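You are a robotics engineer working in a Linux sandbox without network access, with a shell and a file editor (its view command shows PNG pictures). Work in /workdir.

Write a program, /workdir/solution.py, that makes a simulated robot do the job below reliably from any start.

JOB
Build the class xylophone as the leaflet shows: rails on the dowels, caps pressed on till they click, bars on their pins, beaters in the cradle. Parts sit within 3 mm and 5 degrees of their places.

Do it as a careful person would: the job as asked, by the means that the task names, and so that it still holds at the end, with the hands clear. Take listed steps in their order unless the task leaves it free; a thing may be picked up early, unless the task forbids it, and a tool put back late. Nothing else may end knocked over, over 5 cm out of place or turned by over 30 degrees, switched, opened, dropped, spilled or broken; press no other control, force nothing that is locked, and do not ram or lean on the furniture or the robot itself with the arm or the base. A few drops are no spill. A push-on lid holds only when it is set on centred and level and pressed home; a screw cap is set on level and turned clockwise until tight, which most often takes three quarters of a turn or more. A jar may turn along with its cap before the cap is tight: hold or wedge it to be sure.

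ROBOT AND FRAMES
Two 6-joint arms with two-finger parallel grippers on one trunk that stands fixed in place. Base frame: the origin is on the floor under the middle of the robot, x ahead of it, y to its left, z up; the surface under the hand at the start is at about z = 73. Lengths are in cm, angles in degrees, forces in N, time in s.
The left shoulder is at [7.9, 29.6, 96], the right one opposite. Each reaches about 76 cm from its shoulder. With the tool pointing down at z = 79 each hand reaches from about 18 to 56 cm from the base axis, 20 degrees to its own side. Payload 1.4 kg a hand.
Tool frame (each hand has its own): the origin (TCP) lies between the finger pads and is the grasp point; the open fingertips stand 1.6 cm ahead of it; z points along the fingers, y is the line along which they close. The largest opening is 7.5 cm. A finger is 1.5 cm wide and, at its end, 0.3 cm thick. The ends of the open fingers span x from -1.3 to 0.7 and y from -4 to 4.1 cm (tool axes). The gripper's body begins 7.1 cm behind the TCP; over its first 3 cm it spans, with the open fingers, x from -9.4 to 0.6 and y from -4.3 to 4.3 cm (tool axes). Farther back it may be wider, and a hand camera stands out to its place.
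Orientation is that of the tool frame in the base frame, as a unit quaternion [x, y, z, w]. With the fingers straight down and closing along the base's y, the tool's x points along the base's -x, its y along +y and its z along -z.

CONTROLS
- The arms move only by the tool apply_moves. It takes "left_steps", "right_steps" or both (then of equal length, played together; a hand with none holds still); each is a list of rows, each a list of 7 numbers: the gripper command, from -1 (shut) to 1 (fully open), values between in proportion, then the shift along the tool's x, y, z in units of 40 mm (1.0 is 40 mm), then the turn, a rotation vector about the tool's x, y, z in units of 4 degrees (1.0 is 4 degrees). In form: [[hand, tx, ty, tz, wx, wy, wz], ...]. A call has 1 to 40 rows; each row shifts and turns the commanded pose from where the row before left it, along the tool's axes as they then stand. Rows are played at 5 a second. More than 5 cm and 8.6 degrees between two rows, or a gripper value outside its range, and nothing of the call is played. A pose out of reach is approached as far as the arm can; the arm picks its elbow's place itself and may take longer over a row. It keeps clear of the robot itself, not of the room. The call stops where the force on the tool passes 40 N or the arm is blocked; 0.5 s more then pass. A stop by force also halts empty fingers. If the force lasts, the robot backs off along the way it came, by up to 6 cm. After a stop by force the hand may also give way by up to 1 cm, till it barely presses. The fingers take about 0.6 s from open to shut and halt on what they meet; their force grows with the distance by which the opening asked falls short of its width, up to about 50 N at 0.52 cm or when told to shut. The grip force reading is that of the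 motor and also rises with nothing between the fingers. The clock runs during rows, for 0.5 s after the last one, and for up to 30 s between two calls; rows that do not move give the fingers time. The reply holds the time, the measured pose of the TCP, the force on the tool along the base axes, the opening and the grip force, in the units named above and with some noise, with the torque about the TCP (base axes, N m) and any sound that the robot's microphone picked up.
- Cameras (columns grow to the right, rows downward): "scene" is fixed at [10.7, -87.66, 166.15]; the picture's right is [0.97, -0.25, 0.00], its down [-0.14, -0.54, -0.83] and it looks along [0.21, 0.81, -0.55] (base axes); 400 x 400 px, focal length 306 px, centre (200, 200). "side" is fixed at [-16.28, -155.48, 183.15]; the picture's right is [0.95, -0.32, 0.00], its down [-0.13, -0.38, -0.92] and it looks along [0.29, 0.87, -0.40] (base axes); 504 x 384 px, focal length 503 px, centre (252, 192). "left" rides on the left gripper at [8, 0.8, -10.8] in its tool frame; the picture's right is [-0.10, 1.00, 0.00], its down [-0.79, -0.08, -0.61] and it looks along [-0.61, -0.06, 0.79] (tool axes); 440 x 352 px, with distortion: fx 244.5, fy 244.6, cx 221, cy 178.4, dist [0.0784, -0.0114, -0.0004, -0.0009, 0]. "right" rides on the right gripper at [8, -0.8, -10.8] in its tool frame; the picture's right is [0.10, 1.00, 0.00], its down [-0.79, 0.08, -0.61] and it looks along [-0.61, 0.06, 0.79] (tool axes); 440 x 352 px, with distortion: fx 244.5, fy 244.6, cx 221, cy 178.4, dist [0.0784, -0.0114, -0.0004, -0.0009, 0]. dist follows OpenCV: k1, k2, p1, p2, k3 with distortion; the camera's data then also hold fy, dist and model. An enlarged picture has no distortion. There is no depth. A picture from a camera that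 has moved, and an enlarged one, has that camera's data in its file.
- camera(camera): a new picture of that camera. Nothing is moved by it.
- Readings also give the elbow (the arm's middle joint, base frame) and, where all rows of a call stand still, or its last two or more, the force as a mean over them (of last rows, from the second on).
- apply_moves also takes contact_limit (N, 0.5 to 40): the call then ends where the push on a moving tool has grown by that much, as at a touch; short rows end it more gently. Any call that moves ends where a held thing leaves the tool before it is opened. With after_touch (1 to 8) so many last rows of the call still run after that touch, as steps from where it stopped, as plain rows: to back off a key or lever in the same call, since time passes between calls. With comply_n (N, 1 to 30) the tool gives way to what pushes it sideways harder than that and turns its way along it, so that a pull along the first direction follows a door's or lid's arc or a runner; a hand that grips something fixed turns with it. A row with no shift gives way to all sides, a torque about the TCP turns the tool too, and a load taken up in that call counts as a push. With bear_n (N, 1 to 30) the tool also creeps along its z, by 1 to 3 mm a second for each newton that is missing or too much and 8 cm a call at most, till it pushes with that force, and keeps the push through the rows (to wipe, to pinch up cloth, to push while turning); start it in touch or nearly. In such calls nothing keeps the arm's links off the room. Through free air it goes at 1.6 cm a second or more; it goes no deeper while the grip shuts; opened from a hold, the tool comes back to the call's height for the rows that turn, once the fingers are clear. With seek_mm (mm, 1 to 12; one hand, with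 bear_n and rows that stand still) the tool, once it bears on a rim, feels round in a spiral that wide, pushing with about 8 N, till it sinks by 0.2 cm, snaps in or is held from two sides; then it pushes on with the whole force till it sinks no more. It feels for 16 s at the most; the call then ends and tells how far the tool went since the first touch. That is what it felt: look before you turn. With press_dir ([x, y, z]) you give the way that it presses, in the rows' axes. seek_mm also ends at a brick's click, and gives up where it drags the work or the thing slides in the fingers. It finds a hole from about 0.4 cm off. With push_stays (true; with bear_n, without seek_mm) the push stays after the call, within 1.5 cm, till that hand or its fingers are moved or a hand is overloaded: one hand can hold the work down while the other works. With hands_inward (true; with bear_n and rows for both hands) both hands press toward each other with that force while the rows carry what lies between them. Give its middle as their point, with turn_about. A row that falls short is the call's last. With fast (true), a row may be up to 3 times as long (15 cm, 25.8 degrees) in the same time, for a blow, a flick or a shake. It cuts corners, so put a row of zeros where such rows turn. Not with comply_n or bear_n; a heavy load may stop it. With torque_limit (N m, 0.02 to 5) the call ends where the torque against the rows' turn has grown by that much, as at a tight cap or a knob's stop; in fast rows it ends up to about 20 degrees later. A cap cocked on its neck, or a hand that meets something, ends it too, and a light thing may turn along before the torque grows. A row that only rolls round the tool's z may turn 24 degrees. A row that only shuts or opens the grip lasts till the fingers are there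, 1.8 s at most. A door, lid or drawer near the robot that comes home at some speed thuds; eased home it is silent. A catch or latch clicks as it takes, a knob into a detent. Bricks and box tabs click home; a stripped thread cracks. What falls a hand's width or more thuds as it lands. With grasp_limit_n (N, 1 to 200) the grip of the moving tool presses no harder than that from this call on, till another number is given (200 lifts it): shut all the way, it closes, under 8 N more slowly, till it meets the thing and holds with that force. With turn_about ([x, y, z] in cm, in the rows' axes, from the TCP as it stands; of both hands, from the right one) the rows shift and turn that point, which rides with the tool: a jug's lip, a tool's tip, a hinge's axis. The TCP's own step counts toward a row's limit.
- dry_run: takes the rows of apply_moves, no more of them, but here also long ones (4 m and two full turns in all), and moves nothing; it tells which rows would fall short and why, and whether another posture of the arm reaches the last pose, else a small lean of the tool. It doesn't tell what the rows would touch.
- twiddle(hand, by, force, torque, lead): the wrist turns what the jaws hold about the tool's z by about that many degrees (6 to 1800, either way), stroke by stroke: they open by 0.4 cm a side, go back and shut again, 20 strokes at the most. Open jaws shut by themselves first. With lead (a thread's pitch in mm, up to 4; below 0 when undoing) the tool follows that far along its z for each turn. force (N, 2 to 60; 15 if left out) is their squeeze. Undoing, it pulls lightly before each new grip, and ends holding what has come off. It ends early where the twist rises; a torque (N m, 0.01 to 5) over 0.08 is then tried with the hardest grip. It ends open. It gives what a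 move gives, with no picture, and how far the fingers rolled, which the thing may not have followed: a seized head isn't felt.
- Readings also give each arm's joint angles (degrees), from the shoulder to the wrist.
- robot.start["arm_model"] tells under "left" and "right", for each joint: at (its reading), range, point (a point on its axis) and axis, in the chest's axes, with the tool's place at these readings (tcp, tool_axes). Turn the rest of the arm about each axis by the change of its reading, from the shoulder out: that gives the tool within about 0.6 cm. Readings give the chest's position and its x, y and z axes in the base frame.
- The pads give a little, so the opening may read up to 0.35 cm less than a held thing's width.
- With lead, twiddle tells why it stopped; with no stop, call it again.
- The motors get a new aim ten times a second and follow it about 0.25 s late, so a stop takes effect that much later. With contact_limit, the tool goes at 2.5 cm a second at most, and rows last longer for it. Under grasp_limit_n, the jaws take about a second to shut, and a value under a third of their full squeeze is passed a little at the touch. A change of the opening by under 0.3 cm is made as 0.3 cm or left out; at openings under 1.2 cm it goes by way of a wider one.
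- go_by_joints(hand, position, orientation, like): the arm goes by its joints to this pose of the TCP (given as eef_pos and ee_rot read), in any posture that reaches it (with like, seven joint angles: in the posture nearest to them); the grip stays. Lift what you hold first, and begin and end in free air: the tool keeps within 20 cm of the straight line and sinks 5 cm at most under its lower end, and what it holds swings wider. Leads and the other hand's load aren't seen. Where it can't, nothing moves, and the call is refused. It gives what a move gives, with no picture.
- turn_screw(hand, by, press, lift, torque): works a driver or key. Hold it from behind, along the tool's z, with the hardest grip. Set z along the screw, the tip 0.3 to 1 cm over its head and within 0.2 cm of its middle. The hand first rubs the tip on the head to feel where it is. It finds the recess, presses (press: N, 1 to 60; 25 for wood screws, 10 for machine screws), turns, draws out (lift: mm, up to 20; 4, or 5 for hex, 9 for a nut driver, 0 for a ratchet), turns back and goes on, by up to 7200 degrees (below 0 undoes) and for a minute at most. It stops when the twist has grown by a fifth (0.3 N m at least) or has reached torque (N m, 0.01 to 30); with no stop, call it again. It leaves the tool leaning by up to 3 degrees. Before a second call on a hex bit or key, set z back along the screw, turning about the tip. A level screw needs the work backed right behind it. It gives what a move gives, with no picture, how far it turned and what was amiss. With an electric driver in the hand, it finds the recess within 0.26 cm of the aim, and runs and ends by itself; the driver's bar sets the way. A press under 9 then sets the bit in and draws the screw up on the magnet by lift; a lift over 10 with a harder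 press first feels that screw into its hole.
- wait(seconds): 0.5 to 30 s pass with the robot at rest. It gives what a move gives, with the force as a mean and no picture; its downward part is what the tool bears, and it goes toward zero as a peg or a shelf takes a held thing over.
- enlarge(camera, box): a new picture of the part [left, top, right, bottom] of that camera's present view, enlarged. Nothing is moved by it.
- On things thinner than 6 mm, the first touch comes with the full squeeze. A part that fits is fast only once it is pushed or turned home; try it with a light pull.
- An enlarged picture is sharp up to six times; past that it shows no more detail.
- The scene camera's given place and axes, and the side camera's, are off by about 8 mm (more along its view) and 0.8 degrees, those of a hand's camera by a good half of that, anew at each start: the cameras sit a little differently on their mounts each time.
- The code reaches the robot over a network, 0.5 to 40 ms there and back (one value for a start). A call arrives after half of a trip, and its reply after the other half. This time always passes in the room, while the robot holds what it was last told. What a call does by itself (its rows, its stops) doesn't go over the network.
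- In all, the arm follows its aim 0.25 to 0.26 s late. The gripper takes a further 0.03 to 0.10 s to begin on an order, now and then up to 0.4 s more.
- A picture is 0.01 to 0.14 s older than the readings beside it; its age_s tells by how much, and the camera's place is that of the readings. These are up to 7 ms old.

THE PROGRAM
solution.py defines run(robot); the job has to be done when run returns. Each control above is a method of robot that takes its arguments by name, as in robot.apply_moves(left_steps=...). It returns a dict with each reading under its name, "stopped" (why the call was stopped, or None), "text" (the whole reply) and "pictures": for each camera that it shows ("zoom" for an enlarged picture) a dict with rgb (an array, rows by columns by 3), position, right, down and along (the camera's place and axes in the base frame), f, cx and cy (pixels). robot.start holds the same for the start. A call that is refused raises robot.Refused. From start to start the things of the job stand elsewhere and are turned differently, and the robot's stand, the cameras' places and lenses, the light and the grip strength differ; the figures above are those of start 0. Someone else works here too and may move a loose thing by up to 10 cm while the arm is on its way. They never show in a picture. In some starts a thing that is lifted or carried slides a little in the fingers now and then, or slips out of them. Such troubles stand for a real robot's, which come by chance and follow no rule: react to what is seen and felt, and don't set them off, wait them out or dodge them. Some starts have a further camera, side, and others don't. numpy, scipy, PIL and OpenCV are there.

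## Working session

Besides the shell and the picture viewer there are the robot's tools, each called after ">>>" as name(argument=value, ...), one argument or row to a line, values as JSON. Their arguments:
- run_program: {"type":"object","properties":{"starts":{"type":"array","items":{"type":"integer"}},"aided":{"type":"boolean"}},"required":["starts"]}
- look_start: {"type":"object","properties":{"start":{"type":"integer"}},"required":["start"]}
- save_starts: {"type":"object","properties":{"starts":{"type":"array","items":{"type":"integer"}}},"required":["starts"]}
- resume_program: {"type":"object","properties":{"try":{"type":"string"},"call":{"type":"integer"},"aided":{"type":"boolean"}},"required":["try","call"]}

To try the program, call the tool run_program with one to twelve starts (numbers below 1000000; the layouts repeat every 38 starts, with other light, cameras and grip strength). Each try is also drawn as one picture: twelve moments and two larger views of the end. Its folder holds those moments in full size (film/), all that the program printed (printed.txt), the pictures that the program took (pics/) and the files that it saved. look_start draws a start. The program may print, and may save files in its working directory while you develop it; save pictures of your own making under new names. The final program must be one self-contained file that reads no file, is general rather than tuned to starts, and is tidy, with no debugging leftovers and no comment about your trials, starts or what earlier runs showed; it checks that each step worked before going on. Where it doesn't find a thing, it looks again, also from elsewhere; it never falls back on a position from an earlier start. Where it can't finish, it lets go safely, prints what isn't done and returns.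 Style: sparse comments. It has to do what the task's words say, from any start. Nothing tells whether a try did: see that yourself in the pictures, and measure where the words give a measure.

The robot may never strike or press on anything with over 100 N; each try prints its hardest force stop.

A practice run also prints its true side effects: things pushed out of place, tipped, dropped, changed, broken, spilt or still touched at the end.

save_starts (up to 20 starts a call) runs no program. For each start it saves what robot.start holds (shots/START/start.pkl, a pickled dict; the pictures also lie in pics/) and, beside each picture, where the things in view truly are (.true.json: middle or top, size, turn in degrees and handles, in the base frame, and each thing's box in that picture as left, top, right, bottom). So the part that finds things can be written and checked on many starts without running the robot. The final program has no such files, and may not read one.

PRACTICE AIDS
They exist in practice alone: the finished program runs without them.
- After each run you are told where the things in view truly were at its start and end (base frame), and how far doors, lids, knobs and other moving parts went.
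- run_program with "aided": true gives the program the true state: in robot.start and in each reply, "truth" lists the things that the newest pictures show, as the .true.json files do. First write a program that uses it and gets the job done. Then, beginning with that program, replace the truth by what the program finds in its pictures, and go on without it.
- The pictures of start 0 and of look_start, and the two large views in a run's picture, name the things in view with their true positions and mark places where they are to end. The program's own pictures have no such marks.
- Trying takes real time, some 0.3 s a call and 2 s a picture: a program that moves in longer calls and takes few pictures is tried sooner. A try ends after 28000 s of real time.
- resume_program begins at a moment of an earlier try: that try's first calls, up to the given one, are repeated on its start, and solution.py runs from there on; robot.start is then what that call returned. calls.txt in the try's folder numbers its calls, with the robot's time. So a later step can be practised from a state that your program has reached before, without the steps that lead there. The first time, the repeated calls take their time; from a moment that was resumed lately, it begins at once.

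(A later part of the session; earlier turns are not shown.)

>>> run_program(
  starts=[533,589,437,527,513,610,615,624,627,635,640,642],
)

```text
start 533: the program ran to its end; ended at 1049 s after 941 calls; force stops 0; side effects: none; picture: runs/041_start533/film.png
truly, at the start (base frame, cm): pinned felt rail middle [35.3, -11.0, 75.7], turned -90.0 degrees; pinned felt rail middle [39.3, -11.0, 75.7], turned -90.0 degrees; red note bar middle [56.7, -36.6, 74.7], turned -90.0 degrees; orange note bar middle [56.7, 19.5, 74.7], turned -90.0 degrees; yellow note bar middle [56.7, -46.4, 74.7], turned -90.0 degrees; green note bar middle [37.6, 21.4, 74.7], turned 91.0 degrees; teal note bar middle [56.7, -31.7, 74.7], turned -90.0 degrees; blue note bar middle [56.7, 24.4, 74.7], turned -90.0 degrees; purple note bar middle [40.9, -42.2, 74.7], turned -31.0 degrees; pink note bar middle [56.7, 14.6, 74.7], turned -90.0 degrees; xylophone beater middle [54.9, 29.2, 76.1], turned 90.0 degrees; xylophone beater middle [54.8, -51.2, 76.1], turned 90.0 degrees; black dowel cap middle [45.1, 25.3, 75.0], turned -124.0 degrees; black dowel cap middle [34.5, 10.5, 75.0], turned -150.0 degrees; black dowel cap middle [31.4, -27.6, 73.8], turned -102.0 degrees; xylophone work board middle [49.6, -11.0, 74.8], turned -90.0 degrees
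truly, at the end (base frame, cm): pinned felt rail middle [54.1, -10.9, 79.7], turned -87.0 degrees; pinned felt rail middle [62.1, -10.9, 79.7], turned -94.0 degrees; red note bar middle [58.1, 0.3, 80.2], turned -91.0 degrees; orange note bar middle [58.1, -2.8, 80.2], turned -90.0 degrees; yellow note bar middle [58.2, -6.0, 80.2], turned -90.0 degrees; green note bar middle [58.1, -9.2, 80.2], turned -90.0 degrees; teal note bar middle [58.1, -12.4, 80.2], turned -90.0 degrees; blue note bar middle [58.2, -15.6, 80.2], turned 90.0 degrees; purple note bar middle [58.2, -18.8, 80.2], turned 90.0 degrees; pink note bar middle [58.1, -22.2, 80.2], turned 90.0 degrees; xylophone beater middle [47.9, -12.0, 76.9], turned 0.0 degrees; xylophone beater middle [44.7, -11.9, 76.9], turned 0.0 degrees; black dowel cap middle [53.2, 4.7, 80.2], turned -172.0 degrees; black dowel cap middle [63.1, 4.7, 80.2], turned 156.0 degrees
rai@56 rai@96 cap@139 [181 stopped in row 5 (left hand): arm was blocked;] [182 stopped in row 8 (left hand): arm was blocked;] cap@185 cap@234 cap@284 red@332 ora@374 yel@418 gre@461 set0 tea@535 blu@577 set0 pur@678 pin@723 set0 bea@797 bea@841 | looks 6 real 1095

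start 589: the program ran to its end; ended at 1153 s after 1010 calls; force stops 0; side effects: none; picture: runs/041_start589/film.png
truly, at the start (base frame, cm): pinned felt rail middle [35.3, -11.0, 75.7], turned -90.0 degrees; pinned felt rail middle [39.3, -11.0, 75.7], turned -90.0 degrees; red note bar middle [56.7, -36.6, 74.7], turned -90.0 degrees; orange note bar middle [56.7, 19.5, 74.7], turned -90.0 degrees; yellow note bar middle [56.7, -46.4, 74.7], turned -90.0 degrees; green note bar middle [56.7, 9.7, 74.7], turned -90.0 degrees; teal note bar middle [56.7, -31.7, 74.7], turned -90.0 degrees; blue note bar middle [56.7, 24.4, 74.7], turned -90.0 degrees; purple note bar middle [56.7, -41.5, 74.7], turned -90.0 degrees; pink note bar middle [56.7, 14.6, 74.7], turned -90.0 degrees; xylophone beater middle [54.9, 29.2, 76.1], turned 91.0 degrees; xylophone beater middle [54.8, -51.2, 76.1], turned 91.0 degrees; black dowel cap middle [47.7, 24.2, 75.0], turned 164.0 degrees; black dowel cap middle [37.8, 20.9, 75.0], turned -88.0 degrees; black dowel cap middle [44.4, -46.6, 75.0], turned 142.0 degrees; black dowel cap middle [67.9, -42.2, 73.8], turned 140.0 degrees
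truly, at the end (base frame, cm): pinned felt rail middle [62.0, -11.0, 79.7], turned -94.0 degrees; pinned felt rail middle [54.0, -10.9, 79.7], turned -87.0 degrees; red note bar middle [58.2, 0.4, 80.2], turned -90.0 degrees; orange note bar middle [58.1, -2.8, 80.2], turned -90.0 degrees; yellow note bar middle [58.1, -6.0, 80.2], turned -90.0 degrees; green note bar middle [58.2, -9.2, 80.2], turned -90.0 degrees; teal note bar middle [58.0, -12.5, 80.2], turned -91.0 degrees; blue note bar middle [58.2, -15.7, 80.2], turned -91.0 degrees; purple note bar middle [58.1, -18.8, 80.2], turned -90.0 degrees; pink note bar middle [58.0, -22.2, 80.2], turned -90.0 degrees; xylophone beater middle [47.9, -12.1, 76.9], turned 0.0 degrees; xylophone beater middle [44.7, -12.0, 76.9], turned 0.0 degrees; black dowel cap middle [63.1, 4.6, 80.2], turned 144.0 degrees; black dowel cap middle [53.2, 4.7, 80.2], turned -33.0 degrees
rai@59 rai@100 cap@157 cap@213 cap@259 [267 cap has moved] cap@328 set90 lose cap set20 lose cap red@446 ora@486 yel@529 gre@572 set0 tea@642 blu@682 set0 pur@751 pin@793 set0 bea@865 bea@912 | looks 8 real 1220

start 437: the program ran to its end; ended at 1228 s after 1089 calls; force stops 0; side effects: none; picture: runs/041_start437/film.png
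truly, at the start (base frame, cm): pinned felt rail middle [35.3, -11.0, 75.7], turned -90.0 degrees; pinned felt rail middle [39.3, -11.0, 75.7], turned -90.0 degrees; red note bar middle [56.7, -36.6, 74.7], turned -90.0 degrees; orange note bar middle [56.7, 19.5, 74.7], turned -90.0 degrees; yellow note bar middle [56.7, -46.4, 74.7], turned -90.0 degrees; green note bar middle [56.7, 9.7, 74.7], turned -90.0 degrees; teal note bar middle [56.7, -31.7, 74.7], turned -90.0 degrees; blue note bar middle [56.7, 24.4, 74.7], turned -90.0 degrees; purple note bar middle [56.7, -41.5, 74.7], turned -90.0 degrees; pink note bar middle [56.7, 14.6, 74.7], turned -90.0 degrees; xylophone beater middle [54.9, 29.2, 76.1], turned 91.0 degrees; xylophone beater middle [54.8, -51.2, 76.1], turned 91.0 degrees; black dowel cap middle [47.7, 24.2, 75.0], turned 164.0 degrees; black dowel cap middle [37.8, 20.9, 75.0], turned -88.0 degrees; black dowel cap middle [44.4, -46.6, 75.0], turned 142.0 degrees; black dowel cap middle [67.9, -42.2, 73.8], turned 140.0 degrees
truly, at the end (base frame, cm): pinned felt rail middle [54.1, -10.9, 79.7], turned -87.0 degrees; pinned felt rail middle [62.1, -10.9, 79.7], turned -94.0 degrees; red note bar middle [58.2, 0.3, 80.2], turned -91.0 degrees; orange note bar middle [58.0, -2.8, 80.2], turned -90.0 degrees; yellow note bar middle [58.2, -6.0, 80.2], turned -90.0 degrees; green note bar middle [58.2, -9.2, 80.2], turned -90.0 degrees; teal note bar middle [58.2, -12.4, 80.2], turned -90.0 degrees; blue note bar middle [58.2, -15.6, 80.2], turned -90.0 degrees; purple note bar middle [58.3, -18.8, 80.2], turned -90.0 degrees; pink note bar middle [58.3, -22.0, 80.2], turned -90.0 degrees; xylophone beater middle [47.9, -12.1, 76.9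], turned 0.0 degrees; xylophone beater middle [44.7, -12.0, 76.9], turned 0.0 degrees; black dowel cap middle [63.1, 4.7, 80.2], turned 140.0 degrees; black dowel cap middle [53.2, 4.7, 80.2], turned -83.0 degrees; black dowel cap middle [55.1, -26.6, 80.2], turned 119.0 degrees
rai@57 rai@99 cap@142 [205 stopped in row 5 (left hand): arm was blocked;] [206 stopped in row 8 (left hand): arm was blocked;] cap@209 [257 stopped in row 5 (right hand): arm was blocked] cap@260 cap@310 set90 lose cap [362 cap has moved] [371 cap has moved] set20 lose cap red@470 ora@509 yel@551 gre@593 set0 tea@668 blu@711 set0 pur@805 pin@851 set0 bea@946 bea@989 | looks 8 real 1326

start 527: the program ran to its end; ended at 1116 s after 1021 calls; force stops 0; side effects: none; picture: runs/041_start527/film.png
truly, at the start (base frame, cm): pinned felt rail middle [25.3, -6.0, 75.7], turned -90.0 degrees; pinned felt rail middle [29.3, -6.0, 75.7], turned -90.0 degrees; red note bar middle [46.7, -31.6, 74.7], turned -90.0 degrees; orange note bar middle [46.7, 24.5, 74.7], turned -90.0 degrees; yellow note bar middle [46.7, -41.4, 74.7], turned -90.0 degrees; green note bar middle [46.7, 14.7, 74.7], turned -90.0 degrees; teal note bar middle [46.7, -26.7, 74.7], turned -90.0 degrees; blue note bar middle [46.7, 29.4, 74.7], turned -90.0 degrees; purple note bar middle [46.7, -36.5, 74.7], turned -90.0 degrees; pink note bar middle [46.7, 19.6, 74.7], turned -90.0 degrees; xylophone beater middle [44.9, 34.2, 76.1], turned 91.0 degrees; xylophone beater middle [44.8, -46.2, 76.1], turned 91.0 degrees; black dowel cap middle [32.3, 20.7, 75.0], turned -63.0 degrees; black dowel cap middle [30.5, -29.1, 75.0], turned 13.0 degrees; xylophone work board middle [39.6, -6.0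, 74.8], turned -90.0 degrees; xylophone sound box middle [43.9, -6.0, 77.3], turned -90.0 degrees
truly, at the end (base frame, cm): pinned felt rail middle [44.1, -5.9, 79.7], turned -87.0 degrees; pinned felt rail middle [52.1, -6.0, 79.7], turned -94.0 degrees; red note bar middle [48.2, 5.4, 80.2], turned -90.0 degrees; orange note bar middle [48.2, 2.2, 80.2], turned -90.0 degrees; yellow note bar middle [48.1, -1.1, 80.2], turned -91.0 degrees; green note bar middle [48.2, -4.3, 80.2], turned -91.0 degrees; teal note bar middle [48.0, -7.4, 80.2], turned -90.0 degrees; blue note bar middle [48.1, -10.6, 80.2], turned 90.0 degrees; purple note bar middle [48.1, -13.8, 80.2], turned -90.0 degrees; pink note bar middle [48.2, -17.1, 80.2], turned 90.0 degrees; xylophone beater middle [37.8, -6.9, 76.9], turned 0.0 degrees; xylophone beater middle [34.8, -7.0, 76.9], turned 180.0 degrees; black dowel cap middle [53.1, 9.6, 80.2], turned 16.0 degrees; purple patch lead middle [61.1, 33.0, 73.3]; black power lead middle [61.1, -44.2, 73.3]; black power plug middle [59.0, -33.0, 73.6], turned 0.0 degrees
rai@56 rai@100 cap@142 cap@190 cap@241 cap@287 red@329 ora@370 yel@416 gre@458 [479 stopped in row 10 (left hand): held thing left] lose green lose green [495 green bar isn't where it was] tea@559 blu@601 set0 pur@674 pin@718 set0 bea@817 bea@859 OFF beater bea@957 lose beater [963 beater isn't where it was] | looks 9 real 1171

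start 513: the program ran to its end; ended at 1187 s after 1044 calls; force stops 0; side effects: none; picture: runs/041_start513/film.png
truly, at the start (base frame, cm): pinned felt rail middle [35.3, -11.0, 75.7], turned -90.0 degrees; pinned felt rail middle [39.3, -11.0, 75.7], turned -90.0 degrees; red note bar middle [56.7, -36.6, 74.7], turned -90.0 degrees; orange note bar middle [56.7, 19.5, 74.7], turned -90.0 degrees; yellow note bar middle [56.7, -46.4, 74.7], turned -90.0 degrees; green note bar middle [56.7, 9.7, 74.7], turned -90.0 degrees; teal note bar middle [56.7, -31.7, 74.7], turned -90.0 degrees; blue note bar middle [56.7, 24.4, 74.7], turned -90.0 degrees; purple note bar middle [56.7, -41.5, 74.7], turned -90.0 degrees; pink note bar middle [56.7, 14.6, 74.7], turned -90.0 degrees; xylophone beater middle [54.9, 29.2, 76.1], turned 91.0 degrees; xylophone beater middle [54.8, -51.2, 76.1], turned 91.0 degrees; black dowel cap middle [47.7, 24.2, 75.0], turned 164.0 degrees; black dowel cap middle [37.8, 20.9, 75.0], turned -88.0 degrees; black dowel cap middle [44.4, -46.6, 75.0], turned 142.0 degrees; xylophone work board middle [49.6, -11.0, 74.8], turned -90.0 degrees
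truly, at the end (base frame, cm): pinned felt rail middle [62.1, -10.9, 79.7], turned -94.0 degrees; pinned felt rail middle [54.1, -10.9, 79.7], turned -87.0 degrees; red note bar middle [58.1, 0.3, 80.2], turned -91.0 degrees; orange note bar middle [58.1, -2.8, 80.2], turned -90.0 degrees; yellow note bar middle [58.2, -6.0, 80.2], turned -90.0 degrees; green note bar middle [58.2, -9.2, 80.2], turned -90.0 degrees; teal note bar middle [58.2, -12.4, 80.2], turned -91.0 degrees; blue note bar middle [58.0, -15.6, 80.2], turned -90.0 degrees; purple note bar middle [58.2, -18.8, 80.2], turned -90.0 degrees; pink note bar middle [58.2, -22.1, 80.2], turned -90.0 degrees; xylophone beater middle [47.9, -11.9, 76.9], turned 0.0 degrees; xylophone beater middle [44.7, -12.0, 76.9], turned 0.0 degrees; black dowel cap middle [53.2, 4.7, 80.2], turned 125.0 degrees; black dowel cap middle [63.1, 4.7, 80.2], turned -138.0 degrees; black dowel cap middle [61.2, -26.6, 80.2], turned 121.0 degrees
rai@58 rai@99 cap@144 [195 stopped in row 5 (left hand): arm was blocked;] cap@198 cap@244 cap@296 set90 lose cap set20 lose cap red@431 ora@484 yel@528 gre@575 set0 tea@667 blu@711 set0 pur@783 pin@827 set0 bea@901 bea@946 | looks 8 real 1247

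start 610: the program ran to its end; ended at 1059 s after 939 calls; force stops 0; side effects: none; picture: runs/041_start610/film.png
truly, at the start (base frame, cm): pinned felt rail middle [35.3, -1.0, 75.7], turned -90.0 degrees; pinned felt rail middle [39.3, -1.0, 75.7], turned -90.0 degrees; red note bar middle [56.7, -26.6, 74.7], turned -90.0 degrees; orange note bar middle [51.3, 28.8, 74.7], turned 89.0 degrees; yellow note bar middle [56.7, -36.4, 74.7], turned -90.0 degrees; green note bar middle [56.7, 19.7, 74.7], turned -90.0 degrees; teal note bar middle [60.3, -22.4, 74.7], turned 91.0 degrees; blue note bar middle [56.7, 34.4, 74.7], turned -90.0 degrees; purple note bar middle [56.7, -31.5, 74.7], turned -90.0 degrees; pink note bar middle [50.9, 23.8, 74.7], turned -86.0 degrees; xylophone beater middle [54.9, 39.2, 76.1], turned 91.0 degrees; xylophone beater middle [54.8, -41.2, 76.1], turned 91.0 degrees; black dowel cap middle [37.2, 19.8, 75.0], turned 145.0 degrees; black dowel cap middle [42.4, 24.8, 75.0], turned 105.0 degrees; black dowel cap middle [44.4, -35.1, 75.0], turned -9.0 degrees; black dowel cap middle [47.5, -32.0, 75.0], turned -96.0 degrees
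truly, at the end (base frame, cm): pinned felt rail middle [54.1, -0.9, 79.7], turned -86.0 degrees; pinned felt rail middle [62.1, -1.0, 79.7], turned -94.0 degrees; red note bar middle [58.2, 10.3, 80.2], turned 89.0 degrees; orange note bar middle [58.2, 7.0, 80.2], turned 88.0 degrees; yellow note bar middle [58.2, 3.9, 80.2], turned -91.0 degrees; green note bar middle [58.0, 0.7, 80.2], turned -90.0 degrees; teal note bar middle [58.0, -2.4, 80.2], turned 89.0 degrees; blue note bar middle [58.2, -5.6, 80.2], turned 89.0 degrees; purple note bar middle [58.2, -9.0, 80.2], turned -90.0 degrees; pink note bar middle [58.2, -12.1, 80.2], turned 90.0 degrees; xylophone beater middle [48.0, -2.0, 76.9], turned 0.0 degrees; xylophone beater middle [44.8, -1.9, 76.9], turned 0.0 degrees; black dowel cap middle [63.1, 14.7, 80.2], turned 100.0 degrees; black dowel cap middle [53.2, 14.7, 80.2], turned 114.0 degrees
rai@51 rai@93 cap@139 cap@183 cap@245 cap@294 red@339 set0 ora@408 yel@452 gre@494 tea@535 blu@576 set0 pur@646 pin@690 set0 bea@771 bea@814 set2 | looks 6 real 1090

start 615: the program ran to its end; ended at 1834 s after 1773 calls; force stops 0; side effects: none; picture: runs/041_start615/film.png
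truly, at the start (base frame, cm): pinned felt rail middle [35.3, -6.0, 75.7], turned -90.0 degrees; pinned felt rail middle [39.3, -6.0, 75.7], turned -90.0 degrees; red note bar middle [56.7, -31.6, 74.7], turned -90.0 degrees; orange note bar middle [56.7, 24.5, 74.7], turned -90.0 degrees; yellow note bar middle [56.7, -41.4, 74.7], turned -90.0 degrees; green note bar middle [56.7, 14.7, 74.7], turned -90.0 degrees; teal note bar middle [58.4, -27.2, 74.7], turned -87.0 degrees; blue note bar middle [56.7, 29.4, 74.7], turned -90.0 degrees; purple note bar middle [56.7, -36.5, 74.7], turned -90.0 degrees; pink note bar middle [56.7, 19.6, 74.7], turned -90.0 degrees; xylophone beater middle [54.9, 34.2, 76.1], turned 91.0 degrees; xylophone beater middle [54.8, -46.2, 76.1], turned 91.0 degrees; black dowel cap middle [41.4, 19.3, 75.0], turned -45.0 degrees; black dowel cap middle [36.9, 20.1, 75.0], turned -86.0 degrees; black dowel cap middle [32.2, -21.6, 73.8], turned -80.0 degrees; black dowel cap middle [40.8, -41.4, 75.0], turned 67.0 degrees
truly, at the end (base frame, cm): pinned felt rail middle [62.1, -6.1, 79.7], turned -94.0 degrees; pinned felt rail middle [54.1, -6.0, 79.7], turned -87.0 degrees; red note bar middle [58.1, 5.2, 80.2], turned 90.0 degrees; orange note bar middle [58.2, 1.9, 80.2], turned -91.0 degrees; yellow note bar middle [58.2, -1.1, 80.2], turned -90.0 degrees; green note bar middle [58.2, -4.4, 80.2], turned -92.0 degrees; teal note bar middle [58.1, -7.5, 80.2], turned -90.0 degrees; blue note bar middle [58.3, -10.7, 80.2], turned 90.0 degrees; purple note bar middle [58.1, -13.9, 80.2], turned -90.0 degrees; pink note bar middle [58.2, -17.2, 80.2], turned 90.0 degrees; xylophone beater middle [47.9, -7.1, 76.9], turned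 0.0 degrees; xylophone beater middle [44.7, -7.0, 76.9], turned 180.0 degrees; black dowel cap middle [53.2, 9.6, 80.2], turned -76.0 degrees; black dowel cap middle [63.1, 9.6, 80.2], turned -120.0 degrees
rai@57 [63 rail has moved] rai@109 [219 rail doesn't go on] set0 [342 rail doesn't go on] set0 [465 rail doesn't go on] set0 [597 rail doesn't go on] set0 [728 rail doesn't go on] set0 [850 rail doesn't go on] set0 [868 rail has moved] [876 rail has moved] cap@925 [971 stopped in row 5 (left hand): arm was blocked;] cap@974 cap@1019 cap@1069 red@1119 set0 ora@1203 yel@1246 gre@1293 tea@1344 blu@1393 set0 pur@1473 pin@1519 set0 bea@1596 bea@1644 set2 | looks 6 real 1832

start 624: the program ran to its end; ended at 1119 s after 982 calls; force stops 0; side effects: none; picture: runs/041_start624/film.png
truly, at the start (base frame, cm): pinned felt rail middle [33.7, -17.3, 75.7], turned -91.0 degrees; pinned felt rail middle [39.3, -11.0, 75.7], turned -90.0 degrees; red note bar middle [56.7, -36.6, 74.7], turned -90.0 degrees; orange note bar middle [34.5, 15.7, 74.7], turned 179.0 degrees; yellow note bar middle [56.7, -46.4, 74.7], turned -90.0 degrees; green note bar middle [56.7, 9.7, 74.7], turned -90.0 degrees; teal note bar middle [56.7, -31.7, 74.7], turned -90.0 degrees; blue note bar middle [56.7, 24.4, 74.7], turned -90.0 degrees; purple note bar middle [56.7, -41.5, 74.7], turned -90.0 degrees; pink note bar middle [54.5, 16.3, 74.7], turned 87.0 degrees; xylophone beater middle [54.9, 29.2, 76.1], turned 90.0 degrees; xylophone beater middle [54.8, -51.2, 76.1], turned 90.0 degrees; black dowel cap middle [44.6, 24.6, 75.0], turned -156.0 degrees; black dowel cap middle [45.7, 18.6, 75.0], turned 143.0 degrees; black dowel cap middle [33.7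, -36.7, 75.0], turned -23.0 degrees; black dowel cap middle [41.2, -31.5, 75.0], turned -176.0 degrees
truly, at the end (base frame, cm): pinned felt rail middle [54.1, -10.9, 79.7], turned -87.0 degrees; pinned felt rail middle [62.1, -11.0, 79.7], turned -94.0 degrees; red note bar middle [58.2, 0.3, 80.2], turned -91.0 degrees; orange note bar middle [58.2, -2.9, 80.2], turned 89.0 degrees; yellow note bar middle [58.2, -6.0, 80.2], turned -90.0 degrees; green note bar middle [58.1, -9.2, 80.2], turned -90.0 degrees; teal note bar middle [58.1, -12.4, 80.2], turned -90.0 degrees; blue note bar middle [58.0, -15.6, 80.2], turned -90.0 degrees; purple note bar middle [58.2, -18.8, 80.2], turned -91.0 degrees; pink note bar middle [58.1, -22.2, 80.2], turned -90.0 degrees; xylophone beater middle [47.9, -11.9, 76.9], turned 0.0 degrees; xylophone beater middle [44.6, -12.0, 76.9], turned 0.0 degrees; black dowel cap middle [63.1, 4.6, 80.2], turned 180.0 degrees; black dowel cap middle [53.2, 4.7, 80.2], turned 72.0 degrees; black dowel cap middle [61.1, -26.7, 80.2], turned 75.0 degrees
rai@88 rai@131 cap@180 cap@241 cap@302 cap@348 red@394 ora@434 yel@478 gre@526 set0 tea@604 blu@649 set0 pur@722 pin@768 set0 bea@842 bea@884 | looks 13 real 1152

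start 627: the program ran to its end; ended at 1270 s after 1165 calls; force stops 0; side effects: none; picture: runs/041_start627/film.png
truly, at the start (base frame, cm): pinned felt rail middle [35.3, -11.0, 75.7], turned -90.0 degrees; pinned felt rail middle [39.3, -11.0, 75.7], turned -90.0 degrees; red note bar middle [56.7, -36.6, 74.7], turned -90.0 degrees; orange note bar middle [56.7, 19.5, 74.7], turned -90.0 degrees; yellow note bar middle [56.7, -46.4, 74.7], turned -90.0 degrees; green note bar middle [56.7, 9.7, 74.7], turned -90.0 degrees; teal note bar middle [56.7, -31.7, 74.7], turned -90.0 degrees; blue note bar middle [56.7, 24.4, 74.7], turned -90.0 degrees; purple note bar middle [56.7, -41.5, 74.7], turned -90.0 degrees; pink note bar middle [56.7, 14.6, 74.7], turned -90.0 degrees; xylophone beater middle [54.9, 29.2, 76.1], turned 91.0 degrees; xylophone beater middle [54.8, -51.2, 76.1], turned 91.0 degrees; black dowel cap middle [47.7, 24.2, 75.0], turned 164.0 degrees; black dowel cap middle [37.8, 20.9, 75.0], turned -88.0 degrees; black dowel cap middle [44.4, -46.6, 75.0], turned 142.0 degrees; black dowel cap middle [67.9, -42.2, 73.8], turned 140.0 degrees
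truly, at the end (base frame, cm): pinned felt rail middle [54.1, -10.9, 79.7], turned -86.0 degrees; pinned felt rail middle [62.1, -10.9, 79.7], turned -93.0 degrees; red note bar middle [58.2, 0.4, 80.2], turned -90.0 degrees; orange note bar middle [58.2, -2.9, 80.2], turned -91.0 degrees; yellow note bar middle [58.2, -6.0, 80.2], turned -90.0 degrees; green note bar middle [58.2, -9.2, 80.2], turned -90.0 degrees; teal note bar middle [58.1, -12.4, 80.2], turned -90.0 degrees; blue note bar middle [58.1, -15.6, 80.2], turned -90.0 degrees; purple note bar middle [58.2, -18.8, 80.2], turned -90.0 degrees; pink note bar middle [58.2, -22.2, 80.2], turned -90.0 degrees; xylophone beater middle [47.9, -12.0, 76.9], turned 0.0 degrees; xylophone beater middle [44.6, -12.0, 76.9], turned 0.0 degrees; black dowel cap middle [63.1, 4.7, 80.2], turned 115.0 degrees; black dowel cap middle [53.2, 4.7, 80.2], turned -125.0 degrees; black dowel cap middle [61.1, -26.7, 80.2], turned 167.0 degrees; black dowel cap middle [55.1, -26.7, 80.2], turned 96.0 degrees
rai@58 rai@102 cap@147 [202 stopped in row 5 (left hand): arm was blocked;] cap@205 cap@252 cap@301 set90 lose cap set20 lose cap red@414 ora@460 yel@504 gre@549 set0 tea@627 blu@675 set0 pur@808 pin@855 set0 bea@931 bea@974 OFF beater bea@1071 OFF beater bea@1122 | looks 8 real 1348

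start 635: the program ran to its end; ended at 1211 s after 1023 calls; force stops 0; side effects: none; picture: runs/041_start635/film.png
truly, at the start (base frame, cm): pinned felt rail middle [35.3, -6.0, 75.7], turned -90.0 degrees; pinned felt rail middle [39.3, -6.0, 75.7], turned -90.0 degrees; red note bar middle [49.3, -32.3, 74.7], turned -90.0 degrees; orange note bar middle [56.7, 24.5, 74.7], turned -90.0 degrees; yellow note bar middle [56.7, -41.4, 74.7], turned -90.0 degrees; green note bar middle [56.7, 14.7, 74.7], turned -90.0 degrees; teal note bar middle [56.7, -26.7, 74.7], turned -90.0 degrees; blue note bar middle [38.3, 27.0, 74.7], turned -116.0 degrees; purple note bar middle [53.6, -37.0, 74.7], turned 85.0 degrees; pink note bar middle [56.7, 19.6, 74.7], turned -90.0 degrees; xylophone beater middle [54.9, 34.2, 76.1], turned 91.0 degrees; xylophone beater middle [54.8, -46.2, 76.1], turned 91.0 degrees; black dowel cap middle [46.9, 17.0, 75.0], turned -103.0 degrees; black dowel cap middle [70.0, 18.5, 73.8], turned 118.0 degrees; black dowel cap middle [45.4, -42.4, 75.0], turned 53.0 degrees; black dowel cap middle [33.9, -32.0, 75.0], turned 71.0 degrees
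truly, at the end (base frame, cm): pinned felt rail middle [62.0, -6.0, 79.7], turned -94.0 degrees; pinned felt rail middle [54.0, -6.0, 79.7], turned -86.0 degrees; red note bar middle [58.1, 5.3, 80.2], turned 89.0 degrees; orange note bar middle [58.2, 2.0, 80.2], turned -92.0 degrees; yellow note bar middle [57.9, -1.2, 80.2], turned -92.0 degrees; green note bar middle [58.1, -4.2, 80.2], turned -90.0 degrees; teal note bar middle [58.0, -7.4, 80.2], turned -90.0 degrees; blue note bar middle [58.0, -10.6, 80.2], turned 90.0 degrees; purple note bar middle [58.0, -13.8, 80.2], turned 90.0 degrees; pink note bar middle [57.9, -17.3, 80.2], turned 90.0 degrees; xylophone beater middle [47.8, -6.9, 76.9], turned 0.0 degrees; xylophone beater middle [44.6, -7.0, 76.9], turned 180.0 degrees; black dowel cap middle [63.1, 9.6, 80.2], turned 179.0 degrees
rai@52 rai@95 cap@135 cap@209 cap@257 set0 cap@332 set20 lose cap set0 red@451 set0 ora@523 yel@563 gre@602 tea@649 blu@694 set0 pur@768 pin@812 set0 bea@885 bea@929 | looks 7 real 1278

start 640: the program ran to its end; ended at 1087 s after 969 calls; force stops 0; side effects: none; picture: runs/041_start640/film.png
truly, at the start (base frame, cm): pinned felt rail middle [35.3, -11.0, 75.7], turned -90.0 degrees; pinned felt rail middle [39.3, -11.0, 75.7], turned -90.0 degrees; red note bar middle [62.0, -39.6, 74.7], turned -81.0 degrees; orange note bar middle [56.7, 19.5, 74.7], turned -90.0 degrees; yellow note bar middle [56.7, -46.4, 74.7], turned -90.0 degrees; green note bar middle [56.7, 9.7, 74.7], turned -90.0 degrees; teal note bar middle [50.7, -31.8, 74.7], turned 82.0 degrees; blue note bar middle [56.7, 24.4, 74.7], turned -90.0 degrees; purple note bar middle [37.9, -44.7, 74.7], turned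 -62.0 degrees; pink note bar middle [56.7, 14.6, 74.7], turned -90.0 degrees; xylophone beater middle [54.9, 29.2, 76.1], turned 91.0 degrees; xylophone beater middle [54.8, -51.2, 76.1], turned 91.0 degrees; black dowel cap middle [41.7, 19.8, 75.0], turned 71.0 degrees; black dowel cap middle [48.9, -41.6, 75.0], turned -12.0 degrees; black dowel cap middle [37.8, -33.2, 75.0], turned -38.0 degrees
truly, at the end (base frame, cm): pinned felt rail middle [54.1, -10.9, 79.7], turned -87.0 degrees; pinned felt rail middle [62.0, -10.9, 79.7], turned -93.0 degrees; red note bar middle [58.0, 0.3, 80.2], turned -91.0 degrees; orange note bar middle [58.1, -3.0, 80.2], turned -92.0 degrees; yellow note bar middle [58.1, -6.0, 80.2], turned -90.0 degrees; green note bar middle [58.1, -9.2, 80.2], turned 90.0 degrees; teal note bar middle [58.1, -12.4, 80.2], turned 90.0 degrees; blue note bar middle [58.1, -15.6, 80.2], turned 90.0 degrees; purple note bar middle [58.1, -18.8, 80.2], turned -90.0 degrees; pink note bar middle [58.2, -22.2, 80.2], turned 90.0 degrees; xylophone beater middle [47.7, -12.1, 76.9], turned 0.0 degrees; xylophone beater middle [44.7, -12.1, 76.9], turned 0.0 degrees; black dowel cap middle [53.1, 4.7, 80.2], turned 56.0 degrees; black dowel cap middle [55.0, -26.7, 80.2], turned -47.0 degrees; xylophone work board middle [49.6, -11.0, 74.8], turned -90.0 degrees; black power plug middle [69.0, -38.0, 73.6], turned 0.0 degrees
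rai@52 rai@94 cap@138 [179 stopped in row 5 (left hand): arm was blocked;] cap@182 cap@228 cap@272 red@320 ora@360 yel@400 [407 yellow bar has moved] gre@455 set0 [503 stopped in row 5 (right hand): held thing left] lose green tea@555 blu@603 set0 pur@680 [697 stopped in row 4 (right hand): held thing left] lose purple pin@752 set0 bea@825 bea@870 | looks 8 real 1099

start 642: the program ran to its end; ended at 1080 s after 971 calls; force stops 0; side effects: none; picture: runs/041_start642/film.png
truly, at the start (base frame, cm): pinned felt rail middle [34.8, -14.1, 75.7], turned 88.0 degrees; pinned felt rail middle [39.3, -16.0, 75.7], turned -90.0 degrees; red note bar middle [56.7, -41.6, 74.7], turned -90.0 degrees; orange note bar middle [56.7, 14.5, 74.7], turned -90.0 degrees; yellow note bar middle [56.7, -51.4, 74.7], turned -90.0 degrees; green note bar middle [43.0, 10.2, 74.7], turned -10.0 degrees; teal note bar middle [56.7, -36.7, 74.7], turned -90.0 degrees; blue note bar middle [56.7, 19.4, 74.7], turned -90.0 degrees; purple note bar middle [61.7, -46.2, 74.7], turned -86.0 degrees; pink note bar middle [56.7, 9.6, 74.7], turned -90.0 degrees; xylophone beater middle [54.9, 24.2, 76.1], turned 91.0 degrees; xylophone beater middle [54.8, -56.2, 76.1], turned 91.0 degrees; black dowel cap middle [38.0, 13.9, 75.0], turned 112.0 degrees; black dowel cap middle [36.3, 6.8, 75.0], turned 162.0 degrees; black dowel cap middle [41.6, -35.1, 75.0], turned 148.0 degrees; black dowel cap middle [37.8, -45.0, 75.0], turned 23.0 degrees
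truly, at the end (base frame, cm): pinned felt rail middle [54.1, -15.9, 79.7], turned 94.0 degrees; pinned felt rail middle [62.1, -15.9, 79.7], turned -94.0 degrees; red note bar middle [58.2, -4.6, 80.2], turned -90.0 degrees; orange note bar middle [58.2, -7.8, 80.2], turned 90.0 degrees; yellow note bar middle [58.1, -11.0, 80.2], turned -90.0 degrees; green note bar middle [58.2, -14.2, 80.2], turned -90.0 degrees; teal note bar middle [58.1, -17.4, 80.2], turned -90.0 degrees; blue note bar middle [58.1, -20.6, 80.2], turned -90.0 degrees; purple note bar middle [58.2, -23.8, 80.2], turned -90.0 degrees; pink note bar middle [58.1, -27.1, 80.2], turned -90.0 degrees; xylophone beater middle [47.8, -17.0, 76.9], turned 0.0 degrees; xylophone beater middle [44.6, -17.0, 76.9], turned 0.0 degrees; black dowel cap middle [53.2, -0.3, 80.2], turned 112.0 degrees; black dowel cap middle [55.1, -31.6, 80.2], turned -33.0 degrees; black dowel cap middle [61.1, -31.6, 80.2], turned 131.0 degrees; xylophone work board middle [49.6, -16.0, 74.8], turned -90.0 degrees
rai@53 rai@96 cap@140 [181 stopped in row 5 (right hand): arm was blocked] [182 stopped in row 8 (right hand): arm was blocked] [183 stopped in row 8 (right hand): arm was blocked] cap@186 cap@225 cap@275 red@319 ora@363 set0 [401 orange bar has moved] lose orange [409 orange bar isn't where it was] yel@474 gre@518 tea@561 blu@622 set0 pur@711 pin@753 set0 bea@824 bea@869 | looks 7 real 1134
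```

```bash
cd /workdir && awk -F'[][ ]' '$2>=105 && $2<=232' runs/041_start615/log.txt | cut -c1-150 | grep -v "step z" | head -50; grep -n "PICK rail" runs/041_start615/log.txt | cut -c1-170
```

```text
[106 134]   fingers 6.00 -> 6.00
[109 135]   reg r OK 0.91/99 [-0.    0.02 -0.01] [-0.02  0.    0.03] sd [0.06 0.06 0.05]
[109 135]   see lying rail 1 [0.8]  [-0.02 -0.05  0.03] [ 0.05 -0.08  0.06] box [ 8.24 -0.05  4.03] tilt 0.1 
[109 135] PICK rail right at [34.07 -3.86 74.13] up [-0. -0.  1.] pitch 20 yaw -0 cost 1.2 open 3.6+1.0 to [50.23 -4.   78.2 ] up [0. 0. 1.] cpu 0
[110 137]   fingers 4.59 -> 4.60
[115 142]   reg r OK 0.93/396 [ 0.02  0.01 -0.  ] [-0.04 -0.13  0.05] sd [0.03 0.03 0.03]
[115 142]   detect rail 0.77 box [-15.96  -2.72  -0.02] up [ 0.   -0.01  1.  ] 
[115 142]   see lying rail 1 [0.74]  [-0.    0.35  0.03] [ 0.03 -0.61  0.04] box [-15.93   0.49  -0.04] tilt 0.8 
[123 149]   reg r OK 0.97/335 [0.03 0.02 0.03] [0.03 0.08 0.02] sd [0.02 0.03 0.03]
[123 149]   see lying rail 1 [0.8]  [0.03 0.01 0.01] [ 0.12 -0.2   0.21] box [-15.9    0.5   -0.03] tilt 1.0 
[124 151]   fingers 0.00 -> 3.42
[125 153] PUT rail [0.23 0.   4.  ]
[130 160]   reg r OK 0.78/471 [-0.08 -0.1   0.02] [-0.05 -0.12 -0.09] sd [0.02 0.03 0.03]
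[130 160]   see held rail 1 [0.7, 0.69, 0.68] [-0.01  0.01  0.04] [-0.13 -0.18 -0.29] box [ 0.1  -0.29  8.24] tilt 0.6
[139 166]   reg r OK 0.84/626 [ 0.04 -0.03 -0.01] [-0.02  0.02  0.03] sd [0.02 0.03 0.02]
[139 166]   see held rail 1 [0.73, 0.72, 0.72] [-0.02 -0.03  0.03] [-0.02 -0.07 -0.05] box [ 0.14 -0.07  6.43] tilt 0.6
[144 170]      bear [-0. -0. -3.] [ 50.41 -10.57  83.83] F [1.54 0.73 2.04] gap 3.42 
[145 172]      bear [-0. -0. -6.] [ 50.38 -10.71  83.72] F [-1.33 -0.05  4.67] gap 3.42 
[152 176]   reg r OK 0.84/633 [ 0.01 -0.03  0.01] [-0.03 -0.    0.05] sd [0.02 0.03 0.03]
[152 176]   see held rail 1 [0.7, 0.71, 0.71] [ 0.   -0.01 -0.03] [-0.36 -0.06 -0.06] box [ 0.13 -0.11  6.39] tilt 0.7
[157 181]      bear [-0. -0. -3.] [ 50.39 -10.54  83.85] F [-2.99 -0.59  1.51] gap 3.42 
[158 183]      bear [-0. -0. -6.] [ 50.35 -10.61  83.77] F [-0.78  0.39  4.92] gap 3.42 
[164 187]   reg r OK 0.83/609 [-0.04 -0.08  0.03] [-0.02 -0.06 -0.06] sd [0.02 0.03 0.02]
[164 187]   see held rail 1 [0.72, 0.72, 0.71] [ 0.01  0.   -0.01] [-0.1   0.02 -0.07] box [ 0.07 -0.11  6.76] tilt 0.9
[169 192]      bear [-0. -0. -3.] [ 50.26 -10.61  83.91] F [-0.64 -0.03  1.82] gap 3.42 
[170 193]      bear [-0. -0. -6.] [ 50.24 -10.7   83.82] F [-1.79 -0.27  4.12] gap 3.42 
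[175 196]   reg r OK 0.85/638 [ 0.01 -0.04  0.  ] [-0.07 -0.01  0.04] sd [0.02 0.02 0.02]
[175 196]   see held rail 1 [0.72, 0.72, 0.71] [-0.01 -0.02  0.01] [-0.01  0.02  0.02] box [ 0.13 -0.17  6.6 ] tilt 1.3
[179 200]      bear [-0. -0. -3.] [ 50.64 -10.49  83.99] F [-2.97 -0.81  1.46] gap 3.42 
[180 202]      bear [-0. -0. -6.] [ 50.6  -10.55  83.94] F [-1.71  0.31  3.47] gap 3.42 
[186 206]   reg r OK 0.84/614 [-0.06  0.03 -0.01] [0.06 0.01 0.03] sd [0.02 0.03 0.02]
[186 206]   see held rail 1 [0.72, 0.71, 0.73] [-0.03 -0.04  0.02] [-0.08  0.13  0.  ] box [-0.12 -0.08  6.74] tilt 1.9
[190 210]      bear [-0. -0. -3.] [ 50.31 -10.51  83.8 ] F [1.79 1.09 2.19] gap 3.42 
[191 212]      bear [-0. -0. -6.] [ 50.29 -10.63  83.7 ] F [-1.79  0.2   4.34] gap 3.42 
[200 218]   reg r OK 0.84/605 [-0.03 -0.    0.01] [ 0.02 -0.05  0.02] sd [0.02 0.03 0.02]
[200 218]   see held rail 1 [0.73, 0.72, 0.72] [-0.   -0.01 -0.01] [-0.04 -0.04  0.08] box [0.25 0.07 6.78] tilt 0.6
[205 223]      bear [-0. -0. -3.] [ 50.43 -10.35  83.82] F [-3.73 -0.95  1.6 ] gap 3.42 
[206 224]      bear [-0. -0. -6.] [ 50.4  -10.43  83.74] F [0.16 1.07 4.63] gap 3.42 
[212 228]   reg r OK 0.84/619 [-0.02 -0.05  0.01] [-0.06 -0.03 -0.02] sd [0.02 0.02 0.02]
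[212 228]   see held rail 1 [0.72, 0.71, 0.72] [ 0.01 -0.   -0.01] [-0.12 -0.01 -0.07] box [-0.04 -0.25  6.51] tilt 1.9
[217 233]      bear [-0. -0. -3.] [ 50.37 -10.67  83.75] F [-6.36 -1.69  1.49] gap 3.42 
[218 235]      bear [-0. -0. -6.] [ 50.31 -10.72  83.68] F [-1.16  0.38  4.56] gap 3.42 
[219 236] TROUBLE the rail doesn't go on
[220 237]   fingers 0.00 -> 3.42
[220 237] SET rail [-14.  -6.   0.]
[225 245]   reg r OK 0.92/82 [0.02 0.01 0.01] [ 0.05 -0.05 -0.02] sd [0.04 0.03 0.03]
[225 245]   see held rail 1 [0.68, 0.65, 0.68] [ 0.04  0.06 -0.06] [-0.17  0.25 -0.04] box [-14.14  -6.09   4.07] tilt 1.0
[230 250]   fingers 3.92 -> 3.92
[231 252] PICK rail right at [ 36.  -10.   74.2] up [0. 0. 1.] pitch 25 yaw -0 cost 1.3 open 3.6+1.0 to [50.23 -4.   78.2 ] up [0. 0. 1.] cpu 0
39:[57 83] PICK rail right at [35.41 -4.03 74.2 ] up [ 0. -0.  1.] pitch 35 yaw -0 cost 3.8 open 3.6+1.0 to [58.25 -4.   78.2 ] up [0. 0. 1.] cpu 1
46:[65 96] PICK rail right at [31.4  -4.03 74.2 ] up [-0. -0.  1.] pitch 37 yaw -0 cost 3.8 open 3.6+1.0 to [58.25 -4.   78.2 ] up [0. 0. 1.] cpu 1
78:[109 135] PICK rail right at [34.07 -3.86 74.13] up [-0. -0.  1.] pitch 20 yaw -0 cost 1.2 open 3.6+1.0 to [50.23 -4.   78.2 ] up [0. 0. 1.] cpu 0
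176:[231 252] PICK rail right at [ 36.  -10.   74.2] up [0. 0. 1.] pitch 25 yaw -0 cost 1.3 open 3.6+1.0 to [50.23 -4.   78.2 ] up [0. 0. 1.] cpu 0
276:[354 368] PICK rail right at [36.  -7.  74.2] up [0. 0. 1.] pitch 20 yaw -0 cost 1.7 open 3.6+1.0 to [50.23 -4.   78.2 ] up [0. 0. 1.] cpu 0
374:[478 486] PICK rail right at [ 36.  -10.   74.2] up [0. 0. 1.] pitch 25 yaw -0 cost 1.8 open 3.6+1.0 to [50.23 -4.   78.2 ] up [0. 0. 1.] cpu 0
484:[612 608] PICK rail right at [36.  -7.  74.2] up [0. 0. 1.] pitch 25 yaw -0 cost 2.1 open 3.6+1.0 to [50.23 -4.   78.2 ] up [0. 0. 1.] cpu 0
590:[741 727] PICK rail right at [36.  -4.  74.2] up [0. 0. 1.] pitch 25 yaw -0 cost 2.1 open 3.6+1.0 to [50.23 -4.   78.2 ] up [0. 0. 1.] cpu 0
685:[862 839] PICK rail right at [ 36.  -10.   74.2] up [0. 0. 1.] pitch 30 yaw -0 cost 2.1 open 3.6+1.0 to [50.23 -4.   78.2 ] up [0. 0. 1.] cpu 0
692:[870 849] PICK rail right at [35.95 -7.23 75.87] up [ 0.    0.71 -0.71] pitch 5 yaw 90 cost 6.4 open 2.1+1.0 to [54.16 -4.   79.29] up [ 0.    0.98 -0.17] cpu 2
699:[878 863] PICK rail right at [ 36.05 -13.05  74.27] up [ 0.01 -0.    1.  ] pitch 25 yaw 0 cost 2.3 open 3.6+1.0 to [50.23 -4.   78.2 ] up [0. 0. 1.] cpu 0
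```

```bash
cd /workdir && python3 - <<'E'
import cv2,glob,numpy as np
ims=[cv2.imread(glob.glob('/workdir/runs/041_start615/v%04d_[lh]*.jpg'%c)[0]) for c in (115,123,139)]
cv2.imwrite('/workdir/tmp/a.png',cv2.resize(np.vstack(ims),None,fx=1.4,fy=1.4,interpolation=cv2.INTER_CUBIC))
E
sed -n '/^def rail_shape/,/^def /p' src/b_model.py; grep -n "RAIL_\|PIN_" src/b_model.py | head -5
```

```text
def rail_shape():
    solids = [block((-16.75, 16.75), (-0.9, 0.9), (0, RAIL_TOP), "wood"),
              block((-12.98, 12.98), (-0.57, 0.57), (RAIL_TOP, FELT_TOP), "felt")]
    solids += [hole(end * RAIL_HOLE, 0, RAIL_TOP, 0.47, "wood") for end in (1, -1)]
    pin = [(0.19, FELT_TOP), (0.19, 2.75), (0.1, PIN_TOP)]
    return solids + [turned((i - 3.5) * PIN_PITCH, 0, pin, "brass", sides=12) for i in range(8)]


def bar_length(i):
61:WALL_TOP, DOWEL_TOP, RAIL_TOP, FELT_TOP, PIN_TOP, BAR_TOP, CAP_TOP = 4.0, 6.2, 1.15, 1.42, 3.07, 1.1, 1.6
62:BOARD_THICKNESS, BAR_PITCH, PIN_PITCH, RAIL_HOLE, MIDDLE = 1.2, 3.2, 3.21, 15.72, 4.24
103:    solids = [block((-16.75, 16.75), (-0.9, 0.9), (0, RAIL_TOP), "wood"),
104:              block((-12.98, 12.98), (-0.57, 0.57), (RAIL_TOP, FELT_TOP), "felt")]
105:    solids += [hole(end * RAIL_HOLE, 0, RAIL_TOP, 0.47, "wood") for end in (1, -1)]
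```

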